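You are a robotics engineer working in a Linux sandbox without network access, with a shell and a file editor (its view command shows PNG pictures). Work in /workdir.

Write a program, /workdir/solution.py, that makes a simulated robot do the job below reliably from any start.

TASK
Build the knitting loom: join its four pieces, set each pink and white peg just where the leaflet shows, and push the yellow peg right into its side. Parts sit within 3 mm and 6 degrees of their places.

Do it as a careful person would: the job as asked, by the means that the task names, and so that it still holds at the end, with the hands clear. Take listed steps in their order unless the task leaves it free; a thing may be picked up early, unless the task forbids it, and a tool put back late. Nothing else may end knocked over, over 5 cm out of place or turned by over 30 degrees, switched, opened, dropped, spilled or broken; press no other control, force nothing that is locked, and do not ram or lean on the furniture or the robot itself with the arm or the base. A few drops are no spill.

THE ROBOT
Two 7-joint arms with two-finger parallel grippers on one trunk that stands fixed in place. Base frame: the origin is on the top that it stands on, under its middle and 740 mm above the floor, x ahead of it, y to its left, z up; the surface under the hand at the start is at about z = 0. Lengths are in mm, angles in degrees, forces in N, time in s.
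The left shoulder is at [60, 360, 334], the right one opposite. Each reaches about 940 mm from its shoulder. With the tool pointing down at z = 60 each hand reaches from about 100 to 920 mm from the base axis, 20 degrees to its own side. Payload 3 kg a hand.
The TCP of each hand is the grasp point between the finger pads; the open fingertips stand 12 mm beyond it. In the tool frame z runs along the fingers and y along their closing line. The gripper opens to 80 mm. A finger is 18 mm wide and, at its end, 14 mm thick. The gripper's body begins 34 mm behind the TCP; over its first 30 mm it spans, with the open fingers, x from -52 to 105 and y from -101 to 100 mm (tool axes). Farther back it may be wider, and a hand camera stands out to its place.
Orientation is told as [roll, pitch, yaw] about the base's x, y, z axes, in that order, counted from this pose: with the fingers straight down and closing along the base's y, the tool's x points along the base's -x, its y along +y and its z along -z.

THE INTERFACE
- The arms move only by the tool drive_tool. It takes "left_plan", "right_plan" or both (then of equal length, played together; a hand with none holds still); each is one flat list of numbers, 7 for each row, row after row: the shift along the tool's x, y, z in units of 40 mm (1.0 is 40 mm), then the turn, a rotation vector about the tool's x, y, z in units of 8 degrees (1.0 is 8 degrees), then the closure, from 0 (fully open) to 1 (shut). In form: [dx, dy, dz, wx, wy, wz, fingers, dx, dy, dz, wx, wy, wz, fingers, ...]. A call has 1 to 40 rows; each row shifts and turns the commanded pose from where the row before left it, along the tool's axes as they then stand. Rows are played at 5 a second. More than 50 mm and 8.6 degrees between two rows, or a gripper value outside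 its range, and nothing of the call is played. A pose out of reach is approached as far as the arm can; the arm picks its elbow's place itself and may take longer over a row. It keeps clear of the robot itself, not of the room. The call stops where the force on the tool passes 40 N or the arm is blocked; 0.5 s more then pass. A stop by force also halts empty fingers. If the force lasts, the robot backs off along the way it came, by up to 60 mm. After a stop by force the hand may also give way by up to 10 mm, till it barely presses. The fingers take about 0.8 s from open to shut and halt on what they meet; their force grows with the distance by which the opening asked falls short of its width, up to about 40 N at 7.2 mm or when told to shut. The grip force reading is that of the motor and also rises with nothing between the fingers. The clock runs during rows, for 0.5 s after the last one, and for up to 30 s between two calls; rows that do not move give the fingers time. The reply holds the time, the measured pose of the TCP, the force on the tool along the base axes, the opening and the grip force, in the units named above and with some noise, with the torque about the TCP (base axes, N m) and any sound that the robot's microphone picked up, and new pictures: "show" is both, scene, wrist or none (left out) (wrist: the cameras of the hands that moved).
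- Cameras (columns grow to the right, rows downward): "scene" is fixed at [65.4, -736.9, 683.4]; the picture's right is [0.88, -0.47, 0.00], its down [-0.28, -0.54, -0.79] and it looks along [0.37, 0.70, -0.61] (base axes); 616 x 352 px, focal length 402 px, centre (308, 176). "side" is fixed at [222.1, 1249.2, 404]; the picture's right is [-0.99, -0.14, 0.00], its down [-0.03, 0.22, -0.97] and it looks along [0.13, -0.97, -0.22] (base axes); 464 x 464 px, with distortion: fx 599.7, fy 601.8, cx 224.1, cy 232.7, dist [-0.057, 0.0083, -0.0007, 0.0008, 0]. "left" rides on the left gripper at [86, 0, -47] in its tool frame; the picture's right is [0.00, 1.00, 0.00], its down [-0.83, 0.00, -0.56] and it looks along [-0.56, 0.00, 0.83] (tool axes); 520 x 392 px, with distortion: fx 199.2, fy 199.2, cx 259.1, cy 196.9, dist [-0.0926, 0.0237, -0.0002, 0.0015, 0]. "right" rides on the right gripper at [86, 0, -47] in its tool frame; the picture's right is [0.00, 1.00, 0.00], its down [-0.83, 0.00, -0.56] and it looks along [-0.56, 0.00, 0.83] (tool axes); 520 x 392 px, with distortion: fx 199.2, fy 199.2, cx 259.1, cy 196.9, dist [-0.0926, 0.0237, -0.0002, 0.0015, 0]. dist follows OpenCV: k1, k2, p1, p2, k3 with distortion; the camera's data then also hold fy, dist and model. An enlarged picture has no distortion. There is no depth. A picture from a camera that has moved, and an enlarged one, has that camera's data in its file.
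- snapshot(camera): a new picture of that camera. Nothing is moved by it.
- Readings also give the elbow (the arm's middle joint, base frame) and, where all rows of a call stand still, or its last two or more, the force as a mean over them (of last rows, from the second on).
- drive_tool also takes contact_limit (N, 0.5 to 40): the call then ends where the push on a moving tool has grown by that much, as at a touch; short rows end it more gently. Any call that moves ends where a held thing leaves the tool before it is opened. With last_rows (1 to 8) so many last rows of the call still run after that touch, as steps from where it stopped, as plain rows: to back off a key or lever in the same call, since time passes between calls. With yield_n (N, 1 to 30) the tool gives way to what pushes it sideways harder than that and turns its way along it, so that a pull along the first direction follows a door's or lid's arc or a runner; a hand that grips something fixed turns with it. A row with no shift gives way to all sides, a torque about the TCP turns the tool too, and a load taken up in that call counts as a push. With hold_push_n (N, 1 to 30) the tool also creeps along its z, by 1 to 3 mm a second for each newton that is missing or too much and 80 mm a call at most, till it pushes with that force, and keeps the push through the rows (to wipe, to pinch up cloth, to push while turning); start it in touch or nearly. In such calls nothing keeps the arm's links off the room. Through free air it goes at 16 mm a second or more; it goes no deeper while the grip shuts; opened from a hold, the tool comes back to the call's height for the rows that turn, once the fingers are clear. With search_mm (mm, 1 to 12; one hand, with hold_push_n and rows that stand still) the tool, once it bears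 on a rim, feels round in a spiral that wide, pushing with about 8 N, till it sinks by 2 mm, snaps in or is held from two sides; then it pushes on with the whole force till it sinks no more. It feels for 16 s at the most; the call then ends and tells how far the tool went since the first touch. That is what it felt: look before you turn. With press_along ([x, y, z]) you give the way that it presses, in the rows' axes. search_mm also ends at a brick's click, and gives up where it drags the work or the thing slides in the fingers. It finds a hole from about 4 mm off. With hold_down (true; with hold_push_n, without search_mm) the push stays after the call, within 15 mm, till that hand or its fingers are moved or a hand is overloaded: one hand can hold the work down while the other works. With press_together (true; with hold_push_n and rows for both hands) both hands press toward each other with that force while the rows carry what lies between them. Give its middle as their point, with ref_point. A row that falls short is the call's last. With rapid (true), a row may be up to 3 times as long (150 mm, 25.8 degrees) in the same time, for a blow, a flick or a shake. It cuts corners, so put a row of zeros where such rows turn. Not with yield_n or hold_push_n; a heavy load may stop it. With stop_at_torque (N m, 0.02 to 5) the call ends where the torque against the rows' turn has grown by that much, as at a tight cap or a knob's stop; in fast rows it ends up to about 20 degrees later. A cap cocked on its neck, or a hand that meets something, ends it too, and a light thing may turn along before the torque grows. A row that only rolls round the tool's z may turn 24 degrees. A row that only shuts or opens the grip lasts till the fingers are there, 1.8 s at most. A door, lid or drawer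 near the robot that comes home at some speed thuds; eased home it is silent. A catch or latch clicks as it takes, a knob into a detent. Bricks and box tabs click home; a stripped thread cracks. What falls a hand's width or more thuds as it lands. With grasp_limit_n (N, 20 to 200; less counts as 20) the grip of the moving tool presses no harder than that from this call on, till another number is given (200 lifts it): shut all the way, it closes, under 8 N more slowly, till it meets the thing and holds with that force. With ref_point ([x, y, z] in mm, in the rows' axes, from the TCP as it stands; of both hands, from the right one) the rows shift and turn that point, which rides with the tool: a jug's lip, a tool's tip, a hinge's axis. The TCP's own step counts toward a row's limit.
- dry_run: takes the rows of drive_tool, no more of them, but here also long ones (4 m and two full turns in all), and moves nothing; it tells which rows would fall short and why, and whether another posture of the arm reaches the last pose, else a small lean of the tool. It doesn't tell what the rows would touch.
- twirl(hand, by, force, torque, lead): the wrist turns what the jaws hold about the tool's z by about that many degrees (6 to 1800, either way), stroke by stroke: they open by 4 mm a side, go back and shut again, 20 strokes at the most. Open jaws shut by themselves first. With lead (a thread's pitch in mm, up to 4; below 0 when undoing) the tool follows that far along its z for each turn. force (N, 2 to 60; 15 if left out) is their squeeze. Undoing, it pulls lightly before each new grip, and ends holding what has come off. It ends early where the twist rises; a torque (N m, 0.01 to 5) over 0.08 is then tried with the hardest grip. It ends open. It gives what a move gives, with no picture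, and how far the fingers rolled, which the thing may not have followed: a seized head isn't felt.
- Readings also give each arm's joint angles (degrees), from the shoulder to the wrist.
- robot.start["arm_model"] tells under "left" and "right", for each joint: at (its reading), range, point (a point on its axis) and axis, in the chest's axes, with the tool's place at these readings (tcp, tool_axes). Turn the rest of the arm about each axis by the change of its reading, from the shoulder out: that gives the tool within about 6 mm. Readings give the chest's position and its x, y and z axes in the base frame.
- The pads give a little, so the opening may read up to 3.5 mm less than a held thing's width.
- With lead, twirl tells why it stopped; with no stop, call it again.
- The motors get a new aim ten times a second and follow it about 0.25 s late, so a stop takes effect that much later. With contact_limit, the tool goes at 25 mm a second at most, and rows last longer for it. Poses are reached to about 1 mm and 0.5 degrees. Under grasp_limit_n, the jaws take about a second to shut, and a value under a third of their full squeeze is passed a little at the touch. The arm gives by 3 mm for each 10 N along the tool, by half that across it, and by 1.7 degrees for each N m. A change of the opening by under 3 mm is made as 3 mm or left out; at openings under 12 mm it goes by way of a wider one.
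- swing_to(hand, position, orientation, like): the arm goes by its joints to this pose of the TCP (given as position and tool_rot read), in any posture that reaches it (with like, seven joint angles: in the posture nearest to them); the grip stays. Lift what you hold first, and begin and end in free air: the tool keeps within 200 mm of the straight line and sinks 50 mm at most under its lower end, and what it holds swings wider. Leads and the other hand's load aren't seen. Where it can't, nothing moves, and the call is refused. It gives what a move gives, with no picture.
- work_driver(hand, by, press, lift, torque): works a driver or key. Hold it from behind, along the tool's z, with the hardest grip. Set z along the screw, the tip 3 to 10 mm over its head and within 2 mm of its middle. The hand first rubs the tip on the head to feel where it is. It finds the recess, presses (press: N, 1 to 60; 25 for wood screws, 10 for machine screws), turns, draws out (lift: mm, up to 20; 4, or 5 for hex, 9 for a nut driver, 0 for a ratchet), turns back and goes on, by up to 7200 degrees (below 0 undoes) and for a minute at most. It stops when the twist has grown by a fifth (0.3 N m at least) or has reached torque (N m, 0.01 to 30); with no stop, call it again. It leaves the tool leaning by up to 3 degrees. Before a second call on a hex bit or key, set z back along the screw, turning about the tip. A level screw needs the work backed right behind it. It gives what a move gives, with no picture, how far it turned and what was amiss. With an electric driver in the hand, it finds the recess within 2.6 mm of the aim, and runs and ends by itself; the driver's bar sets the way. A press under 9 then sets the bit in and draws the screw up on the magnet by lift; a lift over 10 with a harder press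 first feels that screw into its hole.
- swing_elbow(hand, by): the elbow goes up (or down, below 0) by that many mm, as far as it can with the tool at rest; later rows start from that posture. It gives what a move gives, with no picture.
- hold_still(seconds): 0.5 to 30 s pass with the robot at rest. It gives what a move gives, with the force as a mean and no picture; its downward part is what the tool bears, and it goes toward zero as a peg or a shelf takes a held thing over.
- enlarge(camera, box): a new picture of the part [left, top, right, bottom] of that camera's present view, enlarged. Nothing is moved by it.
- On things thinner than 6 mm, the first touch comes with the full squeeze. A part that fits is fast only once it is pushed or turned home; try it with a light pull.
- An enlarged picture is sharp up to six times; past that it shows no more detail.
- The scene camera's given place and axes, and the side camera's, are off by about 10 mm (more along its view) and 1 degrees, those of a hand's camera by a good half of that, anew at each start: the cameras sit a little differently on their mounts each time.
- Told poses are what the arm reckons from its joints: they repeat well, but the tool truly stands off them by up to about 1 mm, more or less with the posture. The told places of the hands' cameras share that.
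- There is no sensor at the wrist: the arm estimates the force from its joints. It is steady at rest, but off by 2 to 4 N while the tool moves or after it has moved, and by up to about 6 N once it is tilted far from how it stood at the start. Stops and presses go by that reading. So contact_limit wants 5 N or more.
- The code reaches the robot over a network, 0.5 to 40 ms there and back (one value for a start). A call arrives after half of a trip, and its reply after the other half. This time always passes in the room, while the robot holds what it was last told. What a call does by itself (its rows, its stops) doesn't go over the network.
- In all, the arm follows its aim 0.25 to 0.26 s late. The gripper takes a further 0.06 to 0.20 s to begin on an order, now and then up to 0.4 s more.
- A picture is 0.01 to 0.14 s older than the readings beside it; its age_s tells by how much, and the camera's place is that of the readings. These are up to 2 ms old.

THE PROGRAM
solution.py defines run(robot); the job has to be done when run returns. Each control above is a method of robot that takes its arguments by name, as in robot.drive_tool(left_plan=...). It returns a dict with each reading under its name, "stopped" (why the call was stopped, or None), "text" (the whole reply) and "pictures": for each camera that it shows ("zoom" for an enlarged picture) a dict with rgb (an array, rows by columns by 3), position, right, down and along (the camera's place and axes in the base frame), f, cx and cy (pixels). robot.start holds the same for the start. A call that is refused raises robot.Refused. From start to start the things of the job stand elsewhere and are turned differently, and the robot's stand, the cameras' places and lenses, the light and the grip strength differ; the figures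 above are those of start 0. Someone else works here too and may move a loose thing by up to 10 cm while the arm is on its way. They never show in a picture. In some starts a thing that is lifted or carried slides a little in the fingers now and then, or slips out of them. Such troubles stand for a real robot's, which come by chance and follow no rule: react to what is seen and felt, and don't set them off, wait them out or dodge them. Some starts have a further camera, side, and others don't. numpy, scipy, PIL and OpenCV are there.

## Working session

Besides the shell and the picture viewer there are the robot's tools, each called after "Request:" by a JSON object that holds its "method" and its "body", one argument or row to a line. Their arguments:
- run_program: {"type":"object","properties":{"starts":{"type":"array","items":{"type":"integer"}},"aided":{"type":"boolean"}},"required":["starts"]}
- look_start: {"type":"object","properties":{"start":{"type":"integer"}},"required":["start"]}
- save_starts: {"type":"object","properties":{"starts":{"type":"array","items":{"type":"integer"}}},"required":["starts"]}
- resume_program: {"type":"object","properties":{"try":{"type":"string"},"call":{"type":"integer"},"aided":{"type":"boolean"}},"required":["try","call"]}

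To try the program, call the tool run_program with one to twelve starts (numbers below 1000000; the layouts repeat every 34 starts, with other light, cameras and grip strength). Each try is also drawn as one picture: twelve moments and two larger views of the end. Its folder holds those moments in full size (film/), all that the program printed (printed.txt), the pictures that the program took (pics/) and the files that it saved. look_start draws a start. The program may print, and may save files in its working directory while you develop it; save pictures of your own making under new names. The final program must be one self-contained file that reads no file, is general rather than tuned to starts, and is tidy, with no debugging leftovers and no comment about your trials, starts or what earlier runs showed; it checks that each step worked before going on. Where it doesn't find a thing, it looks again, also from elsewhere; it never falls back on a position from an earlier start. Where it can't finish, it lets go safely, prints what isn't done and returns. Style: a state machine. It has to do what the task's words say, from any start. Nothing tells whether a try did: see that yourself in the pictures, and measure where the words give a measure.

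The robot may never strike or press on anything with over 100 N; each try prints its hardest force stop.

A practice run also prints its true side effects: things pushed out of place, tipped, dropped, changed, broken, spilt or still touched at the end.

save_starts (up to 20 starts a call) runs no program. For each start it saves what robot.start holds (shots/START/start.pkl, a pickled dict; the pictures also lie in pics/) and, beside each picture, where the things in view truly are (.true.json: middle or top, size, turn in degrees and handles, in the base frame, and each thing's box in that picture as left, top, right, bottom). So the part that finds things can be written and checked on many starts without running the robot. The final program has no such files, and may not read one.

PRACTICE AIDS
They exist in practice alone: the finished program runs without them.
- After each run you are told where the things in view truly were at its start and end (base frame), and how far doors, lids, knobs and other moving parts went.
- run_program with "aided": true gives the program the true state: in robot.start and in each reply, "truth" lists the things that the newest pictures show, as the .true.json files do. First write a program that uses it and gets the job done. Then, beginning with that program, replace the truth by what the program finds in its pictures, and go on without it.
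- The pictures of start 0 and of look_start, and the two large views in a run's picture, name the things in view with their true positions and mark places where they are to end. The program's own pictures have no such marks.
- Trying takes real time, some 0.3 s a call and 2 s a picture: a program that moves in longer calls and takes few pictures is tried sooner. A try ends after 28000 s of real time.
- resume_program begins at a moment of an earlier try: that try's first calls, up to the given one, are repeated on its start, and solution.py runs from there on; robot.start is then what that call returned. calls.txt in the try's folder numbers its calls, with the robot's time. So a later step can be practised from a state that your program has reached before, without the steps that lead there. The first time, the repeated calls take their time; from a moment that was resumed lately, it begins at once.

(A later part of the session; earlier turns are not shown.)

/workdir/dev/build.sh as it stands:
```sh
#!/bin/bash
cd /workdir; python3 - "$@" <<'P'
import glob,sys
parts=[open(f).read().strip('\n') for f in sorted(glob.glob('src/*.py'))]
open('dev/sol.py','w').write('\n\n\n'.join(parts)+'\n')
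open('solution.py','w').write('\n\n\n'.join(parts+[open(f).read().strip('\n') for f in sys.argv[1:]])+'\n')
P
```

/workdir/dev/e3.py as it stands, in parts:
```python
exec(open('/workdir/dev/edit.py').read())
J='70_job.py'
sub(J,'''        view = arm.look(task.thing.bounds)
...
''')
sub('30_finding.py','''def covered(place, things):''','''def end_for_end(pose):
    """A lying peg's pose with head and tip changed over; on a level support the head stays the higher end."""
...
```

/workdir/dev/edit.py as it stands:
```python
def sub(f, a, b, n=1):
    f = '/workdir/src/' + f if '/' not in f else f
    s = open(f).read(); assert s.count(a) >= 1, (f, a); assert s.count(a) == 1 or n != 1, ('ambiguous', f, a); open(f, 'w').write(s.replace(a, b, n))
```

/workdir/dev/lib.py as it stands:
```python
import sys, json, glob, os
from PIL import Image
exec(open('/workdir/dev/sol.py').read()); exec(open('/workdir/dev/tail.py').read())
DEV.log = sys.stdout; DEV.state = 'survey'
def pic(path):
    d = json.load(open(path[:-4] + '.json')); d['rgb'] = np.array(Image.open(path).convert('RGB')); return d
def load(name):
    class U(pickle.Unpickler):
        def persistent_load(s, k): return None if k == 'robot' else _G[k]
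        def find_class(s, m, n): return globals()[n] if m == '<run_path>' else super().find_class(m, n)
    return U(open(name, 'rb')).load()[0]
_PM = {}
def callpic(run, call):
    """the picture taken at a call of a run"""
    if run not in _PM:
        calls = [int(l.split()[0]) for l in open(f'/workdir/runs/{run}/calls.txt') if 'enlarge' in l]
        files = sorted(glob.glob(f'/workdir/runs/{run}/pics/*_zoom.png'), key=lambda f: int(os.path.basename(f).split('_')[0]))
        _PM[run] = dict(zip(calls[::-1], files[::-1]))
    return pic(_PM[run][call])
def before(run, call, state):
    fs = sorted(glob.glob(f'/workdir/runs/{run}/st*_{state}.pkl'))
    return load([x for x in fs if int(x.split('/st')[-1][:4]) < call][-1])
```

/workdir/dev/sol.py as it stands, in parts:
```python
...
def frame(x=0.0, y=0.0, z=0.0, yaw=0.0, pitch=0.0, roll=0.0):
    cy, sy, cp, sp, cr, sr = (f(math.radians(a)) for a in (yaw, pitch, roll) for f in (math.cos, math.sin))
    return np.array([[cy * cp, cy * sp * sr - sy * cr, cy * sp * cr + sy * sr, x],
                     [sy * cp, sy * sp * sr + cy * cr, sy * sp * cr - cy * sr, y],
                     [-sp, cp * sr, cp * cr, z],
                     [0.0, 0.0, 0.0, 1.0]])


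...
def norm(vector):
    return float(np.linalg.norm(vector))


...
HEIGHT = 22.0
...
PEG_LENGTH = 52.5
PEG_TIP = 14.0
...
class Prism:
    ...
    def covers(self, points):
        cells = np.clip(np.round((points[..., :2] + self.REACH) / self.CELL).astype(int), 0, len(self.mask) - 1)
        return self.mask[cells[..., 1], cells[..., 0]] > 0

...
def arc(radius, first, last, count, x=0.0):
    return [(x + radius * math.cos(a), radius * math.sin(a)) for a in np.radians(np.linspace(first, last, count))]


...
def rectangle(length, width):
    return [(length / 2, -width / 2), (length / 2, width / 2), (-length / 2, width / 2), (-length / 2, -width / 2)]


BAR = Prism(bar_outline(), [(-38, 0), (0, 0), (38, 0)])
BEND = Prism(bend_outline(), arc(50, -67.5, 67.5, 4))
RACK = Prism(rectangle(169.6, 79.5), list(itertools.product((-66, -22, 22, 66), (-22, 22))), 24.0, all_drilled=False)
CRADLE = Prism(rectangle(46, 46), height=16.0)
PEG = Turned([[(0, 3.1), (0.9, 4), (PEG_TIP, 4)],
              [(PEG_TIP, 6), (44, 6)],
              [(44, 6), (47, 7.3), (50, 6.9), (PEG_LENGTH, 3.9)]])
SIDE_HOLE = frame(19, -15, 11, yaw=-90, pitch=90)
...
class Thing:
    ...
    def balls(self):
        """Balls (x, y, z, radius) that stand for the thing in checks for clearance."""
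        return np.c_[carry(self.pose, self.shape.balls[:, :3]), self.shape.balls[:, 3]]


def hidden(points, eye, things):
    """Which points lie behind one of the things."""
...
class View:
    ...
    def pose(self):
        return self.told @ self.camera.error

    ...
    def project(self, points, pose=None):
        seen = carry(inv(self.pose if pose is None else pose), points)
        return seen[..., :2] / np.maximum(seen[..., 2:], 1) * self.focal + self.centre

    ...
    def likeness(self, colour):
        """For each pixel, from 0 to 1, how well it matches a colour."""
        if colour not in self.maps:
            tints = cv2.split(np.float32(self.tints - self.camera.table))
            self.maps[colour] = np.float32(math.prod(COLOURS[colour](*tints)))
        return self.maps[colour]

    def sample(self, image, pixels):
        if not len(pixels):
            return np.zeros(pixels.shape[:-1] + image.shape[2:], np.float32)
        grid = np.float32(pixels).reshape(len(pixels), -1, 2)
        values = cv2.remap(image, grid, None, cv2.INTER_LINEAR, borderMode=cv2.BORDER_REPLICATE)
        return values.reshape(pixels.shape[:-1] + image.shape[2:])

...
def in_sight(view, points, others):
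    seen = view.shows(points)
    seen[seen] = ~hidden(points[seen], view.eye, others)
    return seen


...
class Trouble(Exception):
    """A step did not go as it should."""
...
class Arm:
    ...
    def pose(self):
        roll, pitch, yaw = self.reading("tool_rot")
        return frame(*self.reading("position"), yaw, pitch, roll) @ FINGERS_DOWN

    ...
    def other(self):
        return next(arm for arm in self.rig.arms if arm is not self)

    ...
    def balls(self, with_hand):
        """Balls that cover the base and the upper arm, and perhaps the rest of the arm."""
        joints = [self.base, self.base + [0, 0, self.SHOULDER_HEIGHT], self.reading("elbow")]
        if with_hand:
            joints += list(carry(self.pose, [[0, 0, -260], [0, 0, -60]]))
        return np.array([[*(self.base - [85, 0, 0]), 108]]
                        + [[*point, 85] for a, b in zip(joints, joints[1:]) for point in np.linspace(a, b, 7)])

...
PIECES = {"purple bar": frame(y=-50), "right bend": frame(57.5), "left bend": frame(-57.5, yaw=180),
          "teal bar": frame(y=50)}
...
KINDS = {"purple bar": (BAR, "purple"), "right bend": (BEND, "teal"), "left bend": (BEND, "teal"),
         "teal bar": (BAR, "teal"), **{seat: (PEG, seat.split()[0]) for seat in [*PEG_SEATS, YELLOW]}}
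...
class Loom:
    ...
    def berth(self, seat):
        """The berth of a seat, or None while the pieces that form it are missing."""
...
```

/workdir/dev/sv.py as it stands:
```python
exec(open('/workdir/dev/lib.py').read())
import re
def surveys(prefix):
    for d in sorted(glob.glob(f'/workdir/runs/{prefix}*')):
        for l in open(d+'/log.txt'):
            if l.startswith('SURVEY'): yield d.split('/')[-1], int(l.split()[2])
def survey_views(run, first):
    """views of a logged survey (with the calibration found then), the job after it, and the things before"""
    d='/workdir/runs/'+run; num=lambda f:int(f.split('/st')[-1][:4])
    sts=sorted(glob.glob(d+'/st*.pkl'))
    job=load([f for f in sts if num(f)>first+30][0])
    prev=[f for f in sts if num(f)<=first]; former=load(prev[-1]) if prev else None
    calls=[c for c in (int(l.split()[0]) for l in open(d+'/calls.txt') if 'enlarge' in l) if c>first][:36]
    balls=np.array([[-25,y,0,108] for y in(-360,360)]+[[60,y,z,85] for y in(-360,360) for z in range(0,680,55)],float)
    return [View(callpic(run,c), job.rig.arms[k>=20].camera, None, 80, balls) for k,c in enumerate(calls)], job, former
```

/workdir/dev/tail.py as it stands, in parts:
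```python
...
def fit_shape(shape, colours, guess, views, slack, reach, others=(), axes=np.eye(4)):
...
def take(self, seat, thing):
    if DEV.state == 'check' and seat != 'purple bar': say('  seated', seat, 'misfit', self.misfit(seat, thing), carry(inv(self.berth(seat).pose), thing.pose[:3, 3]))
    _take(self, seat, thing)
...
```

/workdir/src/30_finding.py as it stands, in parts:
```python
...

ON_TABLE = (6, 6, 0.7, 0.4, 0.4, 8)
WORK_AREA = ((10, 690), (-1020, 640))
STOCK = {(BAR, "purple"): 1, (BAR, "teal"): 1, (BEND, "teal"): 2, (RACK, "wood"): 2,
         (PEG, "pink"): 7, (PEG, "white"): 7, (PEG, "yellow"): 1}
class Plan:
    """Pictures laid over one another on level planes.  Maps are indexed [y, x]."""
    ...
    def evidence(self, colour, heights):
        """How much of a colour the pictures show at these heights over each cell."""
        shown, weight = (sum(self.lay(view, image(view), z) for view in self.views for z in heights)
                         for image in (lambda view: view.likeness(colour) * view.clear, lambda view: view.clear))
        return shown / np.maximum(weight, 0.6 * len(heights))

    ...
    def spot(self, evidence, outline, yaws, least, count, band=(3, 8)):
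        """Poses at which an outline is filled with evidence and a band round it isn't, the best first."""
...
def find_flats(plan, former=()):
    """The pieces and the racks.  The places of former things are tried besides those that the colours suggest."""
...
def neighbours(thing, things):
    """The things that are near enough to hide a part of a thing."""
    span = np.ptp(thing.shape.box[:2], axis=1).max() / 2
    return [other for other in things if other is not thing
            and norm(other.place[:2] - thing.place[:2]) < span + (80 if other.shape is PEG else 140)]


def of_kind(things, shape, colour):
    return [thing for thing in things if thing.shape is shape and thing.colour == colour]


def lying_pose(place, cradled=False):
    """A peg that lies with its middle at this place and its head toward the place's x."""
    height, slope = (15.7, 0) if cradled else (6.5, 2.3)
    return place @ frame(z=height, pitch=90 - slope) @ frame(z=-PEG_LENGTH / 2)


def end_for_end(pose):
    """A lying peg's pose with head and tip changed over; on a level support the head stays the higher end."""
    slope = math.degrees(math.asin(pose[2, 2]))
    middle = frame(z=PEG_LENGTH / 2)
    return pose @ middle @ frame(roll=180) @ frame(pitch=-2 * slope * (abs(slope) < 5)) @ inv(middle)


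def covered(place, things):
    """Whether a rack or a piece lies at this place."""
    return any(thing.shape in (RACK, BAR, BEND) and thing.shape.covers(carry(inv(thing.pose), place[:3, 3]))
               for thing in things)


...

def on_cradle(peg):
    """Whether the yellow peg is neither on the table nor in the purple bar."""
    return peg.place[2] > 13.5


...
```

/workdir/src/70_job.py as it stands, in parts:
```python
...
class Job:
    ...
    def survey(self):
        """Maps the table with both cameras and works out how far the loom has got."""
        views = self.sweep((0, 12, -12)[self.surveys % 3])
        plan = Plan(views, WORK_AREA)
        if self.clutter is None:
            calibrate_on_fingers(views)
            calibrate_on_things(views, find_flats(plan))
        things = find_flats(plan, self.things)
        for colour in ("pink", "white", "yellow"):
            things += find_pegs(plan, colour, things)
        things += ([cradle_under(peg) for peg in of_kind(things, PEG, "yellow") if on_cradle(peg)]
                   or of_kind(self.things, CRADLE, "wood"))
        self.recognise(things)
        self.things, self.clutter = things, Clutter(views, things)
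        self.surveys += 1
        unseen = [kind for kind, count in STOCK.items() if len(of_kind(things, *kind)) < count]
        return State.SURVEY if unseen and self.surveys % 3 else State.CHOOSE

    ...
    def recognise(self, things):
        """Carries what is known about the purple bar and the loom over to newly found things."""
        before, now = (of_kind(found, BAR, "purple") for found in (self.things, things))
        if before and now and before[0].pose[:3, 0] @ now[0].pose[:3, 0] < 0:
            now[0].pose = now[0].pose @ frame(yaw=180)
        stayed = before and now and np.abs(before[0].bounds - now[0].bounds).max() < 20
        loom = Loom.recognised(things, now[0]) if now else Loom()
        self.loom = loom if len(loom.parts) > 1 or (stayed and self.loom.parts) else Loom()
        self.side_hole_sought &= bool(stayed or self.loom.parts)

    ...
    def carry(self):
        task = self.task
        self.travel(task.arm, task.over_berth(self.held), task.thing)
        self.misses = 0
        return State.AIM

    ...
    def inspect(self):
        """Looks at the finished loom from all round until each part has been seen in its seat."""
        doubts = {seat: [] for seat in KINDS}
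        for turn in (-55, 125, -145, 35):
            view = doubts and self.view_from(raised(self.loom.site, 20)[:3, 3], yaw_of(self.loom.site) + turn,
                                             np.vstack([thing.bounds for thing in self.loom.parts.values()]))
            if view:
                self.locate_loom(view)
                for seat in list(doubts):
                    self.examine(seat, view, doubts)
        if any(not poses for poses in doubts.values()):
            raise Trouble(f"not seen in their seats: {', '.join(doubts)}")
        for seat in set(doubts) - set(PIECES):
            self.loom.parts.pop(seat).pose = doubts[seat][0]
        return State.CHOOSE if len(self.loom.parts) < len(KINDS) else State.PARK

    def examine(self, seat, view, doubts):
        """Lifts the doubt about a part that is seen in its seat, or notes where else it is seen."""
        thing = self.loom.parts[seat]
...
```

View /tmp/m.png

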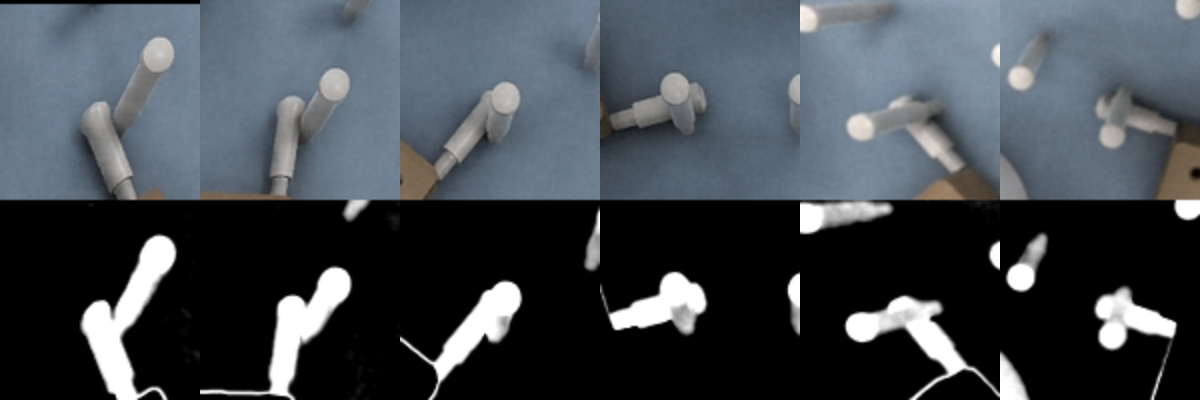

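```bash
cd /workdir && cat > dev/e4.py <<'E'
exec(open('/workdir/dev/edit.py').read())
J='70_job.py'; F='30_finding.py'
a=open('/workdir/src/'+F).read()
sub(F,a[a.index('def lying_pose('):a.index('def end_for_end')],'''def lying_pose(place, height=6.5, slope=2.3):
    """A peg that lies with its middle over this place and its head toward the place's x."""
    return place @ frame(z=height, pitch=90 - slope) @ frame(z=-PEG_LENGTH / 2)


''')
a=open('/workdir/src/'+F).read()
sub(F,a[a.index('def covered('):a.index('def on_cradle')],'''def covered(points, things):
    """Whether a rack or a piece lies under or over one of these points."""
    return any(thing.shape in (RACK, BAR, BEND) and thing.shape.covers(carry(inv(thing.pose), points)).any()
               for thing in things)


def overlap(peg, other):
    return other.shape is PEG and np.linalg.norm(peg.balls()[:, None, :3] - other.balls()[:, :3], axis=2).min() < 7


def peg_contrast(views, peg, others):
    """How much more of its colour is seen along a peg than to its left or to its right."""
    axis = carry(peg.pose, np.outer([20, 28, 35, 41, 45, 48, 50], [0, 0, 1]))
    rows = []
    for view in views:
        across = np.cross(peg.pose[:3, 2], axis[-1] - view.eye)
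        points = axis[in_sight(view, axis, others)][:, None] + np.outer([0, -11, 11], across / norm(across))
        rows += list(view.sample(view.likeness(peg.colour), view.project(points)))
    middle, left, right = np.mean(rows, axis=0) if len(rows) > 2 else np.zeros(3)
    return middle - max(left, right)


def lying_guesses(plan, colour, height, slopes):
    places = plan.spot(plan.evidence(colour, [height]), rectangle(46, 8), np.arange(0, 180, 10), 0.3, 8)
    return [lying_pose(place @ frame(yaw=turn) @ frame(-3), height, slope)
            for place, turn, slope in itertools.product(places, (0, 180), slopes)]


def usual_guesses(plan, colour, things):
    """Poses at which a peg of this colour may lie, stand or sit, each with the slack and the reach for its fit."""
    loose = lying_guesses(plan, colour, 6.5, [2.3])
    if colour == "yellow":
        loose += lying_guesses(plan, colour, CRADLE.height - 0.3, [0])
        seated = [bar.pose @ SIDE_HOLE @ frame(z=-PEG_TIP) for bar in of_kind(things, BAR, "purple")]
    else:
        loose += plan.spot(plan.evidence(colour, [34, 42, 49]), arc(3.5, 0, 330, 12), [0], 0.16, 18, (6, 11))
        seated = [host.pose @ seat for host in things if host.shape is not PEG for seat in host.shape.peg_seats]
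    return ([(pose, ON_TABLE, 6) for pose in loose if not covered(carry(pose, PEG.middle), things)]
            + [(pose, ON_TABLE, 3) for pose in seated])


def fallen_guesses(plan, colour, things):
    """The same for a peg that has fallen onto a rack or a piece, or leans on one."""
    poses = lying_guesses(plan, colour, HEIGHT + 7.5, [2.3]) + lying_guesses(plan, colour, 19, [-28, 28])
    return [(pose, FALLEN, 8) for pose in poses if covered(carry(pose, PEG.balls[:, :3]), things)]


def confirm_pegs(guesses, colour, views, things):
    """The pegs near the guesses that aren't among the things, the likeliest first."""
    candidates = []
    for guess, slack, reach in guesses:
        near = neighbours(Thing(PEG, colour, guess), things)
        fit = fit_shape(PEG, [colour], guess, views, slack, reach, near)
        peg = Thing(PEG, colour, fit.pose)
        if fit.quality > 0.58 and peg_contrast(views, peg, near) > 0.35:
            candidates.append((fit.quality - reach / 40, peg))
    found = []
    for _, peg in sorted(candidates, key=lambda candidate: -candidate[0]):
        if not any(overlap(peg, other) for other in things + found):
            found.append(peg)
    return found


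def find_pegs(plan, colour, things, former=()):
    """The pegs of one colour.  The places of former ones are tried too, and odd places if some are missing."""
    guesses = usual_guesses(plan, colour, things) + [(peg.pose, ON_TABLE, 6) for peg in of_kind(former, PEG, colour)]
    found = confirm_pegs(guesses, colour, plan.views, things)
    if len(found) < STOCK[PEG, colour]:
        found += confirm_pegs(fallen_guesses(plan, colour, things), colour, plan.views, things + found)
    return found[:STOCK[PEG, colour]]


''')
sub(F,'''ON_TABLE = (6, 6, 0.7, 0.4, 0.4, 8)
''','''ON_TABLE = (6, 6, 0.7, 0.4, 0.4, 8)
FALLEN = (6, 6, 4, 8, 8, 8)
''')
sub(J,'things += find_pegs(plan, colour, things)','things += find_pegs(plan, colour, things, self.things)')
sub(J,'''        self.loom = loom if len(loom.parts) > 1''','''        for seat in set(self.loom.parts) - set(loom.parts) - set(PIECES):
            if loom.berth(seat) and len(of_kind(things, *KINDS[seat])) < STOCK[KINDS[seat]]:
                things.append(Thing(*KINDS[seat], loom.berth(seat).pose))
                loom.take(seat, things[-1])
        self.loom = loom if len(loom.parts) > 1''')
sub(J,'''        """Carries what is known about the purple bar and the loom over to newly found things."""''',
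'''        """Carries what is known over to newly found things: the purple bar's front, and seated pegs now hidden."""''')
sub(J,'''        if any(not poses for poses in doubts.values()):
            raise Trouble(f"not seen in their seats: {', '.join(doubts)}")
        for seat in set(doubts) - set(PIECES):
            self.loom.parts.pop(seat).pose = doubts[seat][0]
''','''        for seat in set(doubts) - set(PIECES):
            peg = self.loom.parts.pop(seat)
            peg.pose = (doubts[seat] or [peg.pose])[0]
        if not all(doubts.values()):
            raise Trouble(f"not seen in their seats: {', '.join(doubts)}")
''')
E
python3 dev/e4.py && bash dev/build.sh dev/tail.py && cat > dev/b6.py <<'E'
exec(open('/workdir/dev/sv.py').read())
for n,(run,first) in enumerate(surveys(sys.argv[2])):
    if n%2!=int(sys.argv[1]): continue
    V,job,former=survey_views(run,first); P=Plan(V,WORK_AREA); t=time.time()
    things=find_flats(P); s=''
    for c in ('pink','white','yellow'):
        pg=find_pegs(P,c,things); things+=pg
        s+=f" {c} "+''.join(sorted(('L' if p.place[2]<18 else 'F') if not p.upright else 'R' if p.pose[2,3]>5 else 'S' for p in pg))
    new=[(p.colour,p.place.round()) for p in things if min(norm(p.place-o.place) for o in job.things)>4]
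    print(run[-2:],first,len([x for x in things if x.shape is not PEG]),s,new,round(time.time()-t),flush=True)
E
(OMP_NUM_THREADS=1 python3 dev/b6.py 0 037 > /tmp/o0.txt 2>&1 & OMP_NUM_THREADS=1 python3 dev/b6.py 1 037 > /tmp/o1.txt 2>&1; wait); sort /tmp/o0.txt /tmp/o1.txt | sed 's/array//g'
```

```text
37 0 6  pink LRRRRRS white RRRRSSS yellow L [] 19
37 592 4  pink RRRRRRR white RRRRRRS yellow L [] 16
41 0 6  pink RRRRRSS white LRRRRSS yellow L [] 19
43 0 6  pink RRRRRRS white RRRRSSS yellow L [] 18
43 532 6  pink RRRRRRR white FRRRRRR yellow L [('white', ([312., 189.,  35.])), ('white', ([ 350., -772.,   30.]))] 20
43 583 5  pink RRRRRR white FRRRR yellow L [('white', ([ 350., -772.,   31.]))] 19
43 632 5  pink RRRRRRR white FRRRR yellow L [('white', ([ 350., -771.,   31.]))] 19
43 681 6  pink RRRRRRR white FRRRRRR yellow L [('white', ([312., 189.,  35.])), ('white', ([ 350., -771.,   31.]))] 20
43 730 5  pink RRRRRR white FRRRR yellow L [('white', ([ 350., -772.,   31.]))] 18
44 0 6  pink RRRRSSS white RRSSSSS yellow L [] 18
48 0 6  pink RRRRRSS white LLRRSSS yellow L [] 19
48 495 6  pink RRRRRRR white LLRRRRR yellow L [] 18
56 0 6  pink RRRRRRS white LRSSSSS yellow L [] 17
56 321 5  pink RRRRRS white LRSSSSS yellow L [('white', ([ 162., -232.,   26.]))] 17
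56 406 5  pink RRRRRS white LRSSSSS yellow L [('white', ([ 173., -244.,    6.]))] 19
56 663 5  pink FRRRR white LRRS yellow L [('teal', ([459., 569.,  11.])), ('pink', ([465., 572.,  23.])), ('white', ([363., 632.,  30.]))] 18
56 752 4  pink RRRRS white RRSSS yellow L [('pink', ([456., 633.,  30.])), ('white', ([363., 633.,  28.])), ('white', ([460., 516.,  30.]))] 18
57 0 6  pink RRRRRSS white RRRSSSS yellow L [] 17
57 541 5  pink RRRRRRR white RRRRS yellow L [] 18
57 822 6  pink RRRRRRR white RRRRRRR yellow L [] 16
57 881 5  pink RRRRRRS white RRRRR yellow L [('pink', ([409.,  61.,  30.]))] 17
63 0 6  pink RRRRRRS white LRRSSSS yellow L [] 21
```

```bash
cd /workdir && ls && wc -l src/*.py && cat dev/b6.py && cat dev/sv.py && cat dev/tail.py
```

```text
__pycache__
dev
pics
runs
shots
solution.py
src
start0
tr.py
   111 src/00_head.py
   242 src/10_shapes.py
   286 src/20_vision.py
   349 src/30_finding.py
   176 src/40_arms.py
    94 src/50_world.py
   139 src/55_loom.py
   307 src/60_planning.py
   567 src/70_job.py
  2271 total
exec(open('/workdir/dev/sv.py').read())
for n,(run,first) in enumerate(surveys(sys.argv[2])):
    if n%2!=int(sys.argv[1]): continue
    V,job,former=survey_views(run,first); P=Plan(V,WORK_AREA); t=time.time()
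    things=find_flats(P); s=''
    for c in ('pink','white','yellow'):
        pg=find_pegs(P,c,things); things+=pg
        s+=f" {c} "+''.join(sorted(('L' if p.place[2]<18 else 'F') if not p.upright else 'R' if p.pose[2,3]>5 else 'S' for p in pg))
    new=[(p.colour,p.place.round()) for p in things if min(norm(p.place-o.place) for o in job.things)>4]
    print(run[-2:],first,len([x for x in things if x.shape is not PEG]),s,new,round(time.time()-t),flush=True)
exec(open('/workdir/dev/lib.py').read())
import re
def surveys(prefix):
    for d in sorted(glob.glob(f'/workdir/runs/{prefix}*')):
        for l in open(d+'/log.txt'):
            if l.startswith('SURVEY'): yield d.split('/')[-1], int(l.split()[2])
def survey_views(run, first):
    """views of a logged survey (with the calibration found then), the job after it, and the things before"""
    d='/workdir/runs/'+run; num=lambda f:int(f.split('/st')[-1][:4])
    sts=sorted(glob.glob(d+'/st*.pkl'))
    job=load([f for f in sts if num(f)>first+30][0])
    prev=[f for f in sts if num(f)<=first]; former=load(prev[-1]) if prev else None
    calls=[c for c in (int(l.split()[0]) for l in open(d+'/calls.txt') if 'enlarge' in l) if c>first][:36]
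    balls=np.array([[-25,y,0,108] for y in(-360,360)]+[[60,y,z,85] for y in(-360,360) for z in range(0,680,55)],float)
    return [View(callpic(run,c), job.rig.arms[k>=20].camera, None, 80, balls) for k,c in enumerate(calls)], job, former
import pickle, os, time, io, traceback
np.set_printoptions(precision=2, suppress=True, linewidth=200)
class DEV: calls = 0; state = ''; log = None; job = None; n = 0; t0 = time.time()
def say(*a):
    DEV.log.write(' '.join(str(round(float(x), 2)) if isinstance(x, float) else str(x) for x in a) + '\n'); DEV.log.flush()
_G = {k: v for k, v in globals().items() if isinstance(v, (type, Prism, Turned))}
for _n in ('BAR_GRASPS', 'BEND_GRASPS', 'UPRIGHT_GRASPS', 'LYING_GRASPS', 'CRADLE_GRASPS'):
    for _k, _g in enumerate(globals()[_n]): _G[f'{_n}{_k}'] = _g
_ID = {id(v): k for k, v in _G.items()}
def dev_dump(job, name):
    class P(pickle.Pickler):
        def persistent_id(s, o): return 'robot' if o is job.rig.robot else _ID.get(id(o))
    keep = job.rig.readings; job.rig.readings = {k: v for k, v in keep.items() if k != 'pictures'}
    P(open(name, 'wb')).dump((job, DEV.calls, DEV.state)); job.rig.readings = keep
def dev_load(name, robot):
    class U(pickle.Unpickler):
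        def persistent_load(s, k): return robot if k == 'robot' else _G[k]
    return U(open(name, 'rb')).load()
_call = Rig.call
def call(self, control, **a):
    DEV.calls += 1
    r = _call(self, control, **a)
    if r.get('stopped') or r.get('sound'): say('    !', DEV.calls, control, r.get('stopped'), r.get('sound') or '', [r.get(h + '_wrist_force') for h in ('right', 'left')])
    if control == 'dry_run' and 'every' not in r['text']: say('    dry', r['text'][:200])
    return r
Rig.call = call
_fit = fit_shape
def fit_shape(shape, colours, guess, views, slack, reach, others=(), axes=np.eye(4)):
    f = _fit(shape, colours, guess, views, slack, reach, others, axes)
    if len(views) == 1 and DEV.state != 'survey':
        v = views[0]; sc = 1.5
        if not hasattr(v, 'im'): v.im = cv2.resize(v.rgb[..., ::-1], None, fx=sc, fy=sc, interpolation=cv2.INTER_CUBIC); v.nm = f'd{DEV.calls:04d}_{DEV.state}.jpg'
        c = visible_contour(v, shape, f.pose, others)
        for u in v.project(carry(f.pose, c.points)): cv2.circle(v.im, tuple(int(x) for x in np.clip(((u+.5)*sc-.5)*16, -1e6, 1e6)), 14, (0, 0, 255), -1, cv2.LINE_AA, 4)
        for m in f.matches:
            for u, e in zip(m.pixels, m.misses(f.pose)):
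                if abs(e) < .9: cv2.circle(v.im, tuple(int(x) for x in ((u+.5)*sc-.5)*16), 16, (0, 255, 0), -1, cv2.LINE_AA, 4)
        cv2.imwrite(v.nm, v.im)
        mid = carry(guess, shape.middle); d = axes[:3, :3].T @ (carry(f.pose, shape.middle) - mid)
        say('      fit', DEV.calls, type(shape).__name__[0], '+'.join(sorted(colours)), 'r', reach, 'q', f.quality, 'n', sum(m.sought for m in f.matches), d, axes[:3, :3].T @ untwist(f.pose @ inv(guess))[3:])
    return f
_measure = Job.measure
def measure(self):
    p = _measure(self); say('    meas', untwist(p), 'F', self.task.arm.force, 'w', self.task.arm.width); return p
Job.measure = measure
def _wrap(name):
    f = getattr(Job, name)
    def g(self):
        DEV.state = name
        if name in ('choose', 'fetch', 'recover', 'inspect', 'carry'): dev_dump(self, f'st{DEV.calls:04d}_{name}.pkl')
        say(name.upper(), 'call', DEV.calls, 'clock', self.rig.readings['clock'], 'real', round(time.time() - DEV.t0))
        try: r = f(self)
        except Trouble as t: say('  TROUBLE', t); print('call', DEV.calls, end=' '); raise
        t = self.task
        if name == 'choose' and t:
            st = t.arm.stance
            say('  task', t.thing.name, t.origin[:3, 3].round(), '->', t.berth.seat or 'spot', t.berth.pose[:3, 3].round(), t.arm.name, 'cost', t.cost, 'pick', st(t.pick).round(), 'put', st(t.berth.pose @ t.grasp.pose).round())
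        if name == 'plan_site': say('  site', self.loom.site[:2, 3], yaw_of(self.loom.site))
        if name == 'survey':
            say('  found', dict(Counter(x.colour + ('' if x.shape is PEG else '_f') for x in self.things)), 'lying', sum(x.shape is PEG and not x.upright for x in self.things) - 1, 'seated', len(self.loom.parts))
        if name == 'aim' and t.berth.seat == 'teal bar':
            a, b = map(open_socket, t.berth.hosts, BENDS); say('  gap error', norm(a - b) - 125.0, [wrap(yaw_of(h.pose) - yaw_of(t.berth.pose) - k) for h, k in zip(t.berth.hosts, (0, 180))])
        return r
    setattr(Job, name, g)
for _s in State:
    if _s is not State.END: _wrap(_s.name.lower())
_take = Loom.take
def take(self, seat, thing):
    if DEV.state == 'check' and seat != 'purple bar': say('  seated', seat, 'misfit', self.misfit(seat, thing), carry(inv(self.berth(seat).pose), thing.pose[:3, 3]))
    _take(self, seat, thing)
Loom.take = take
_try = Arm.try_move
def try_move(self, *p, **k):
    if DEV.state == 'release' and k.get('contact_limit'): say('  rock')
    return _try(self, *p, **k)
Arm.try_move = try_move
_shc = side_hole_contrast
def side_hole_contrast(v, p):
    c = _shc(v, p); say('  side hole contrast', c); return c
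MOST_SETBACKS = 3
def run(robot):
    DEV.log = open('log.txt', 'w')
    if 'arm_model' in robot.start and robot.start['clock'] == 0: job = Job(robot)
    else:
        job, DEV.calls, state = dev_load(open('/workdir/dev/resume.txt').read().strip(), robot)
        job.rig.readings.update(robot.start)
        first = getattr(Job, state); sv = Job.survey
        def once(self): Job.survey = sv; return first(self)
        Job.survey = once
    try: job.run()
    except Exception: say(traceback.format_exc()); raise
    print('tasks', job.tasks_begun, 'setbacks', sum(1 for l in open('log.txt') if 'TROUBLE' in l), 'calls', DEV.calls, 'clock', job.rig.readings['clock'], 'real', round(time.time() - DEV.t0))
Camera.mount = MOUNT
```

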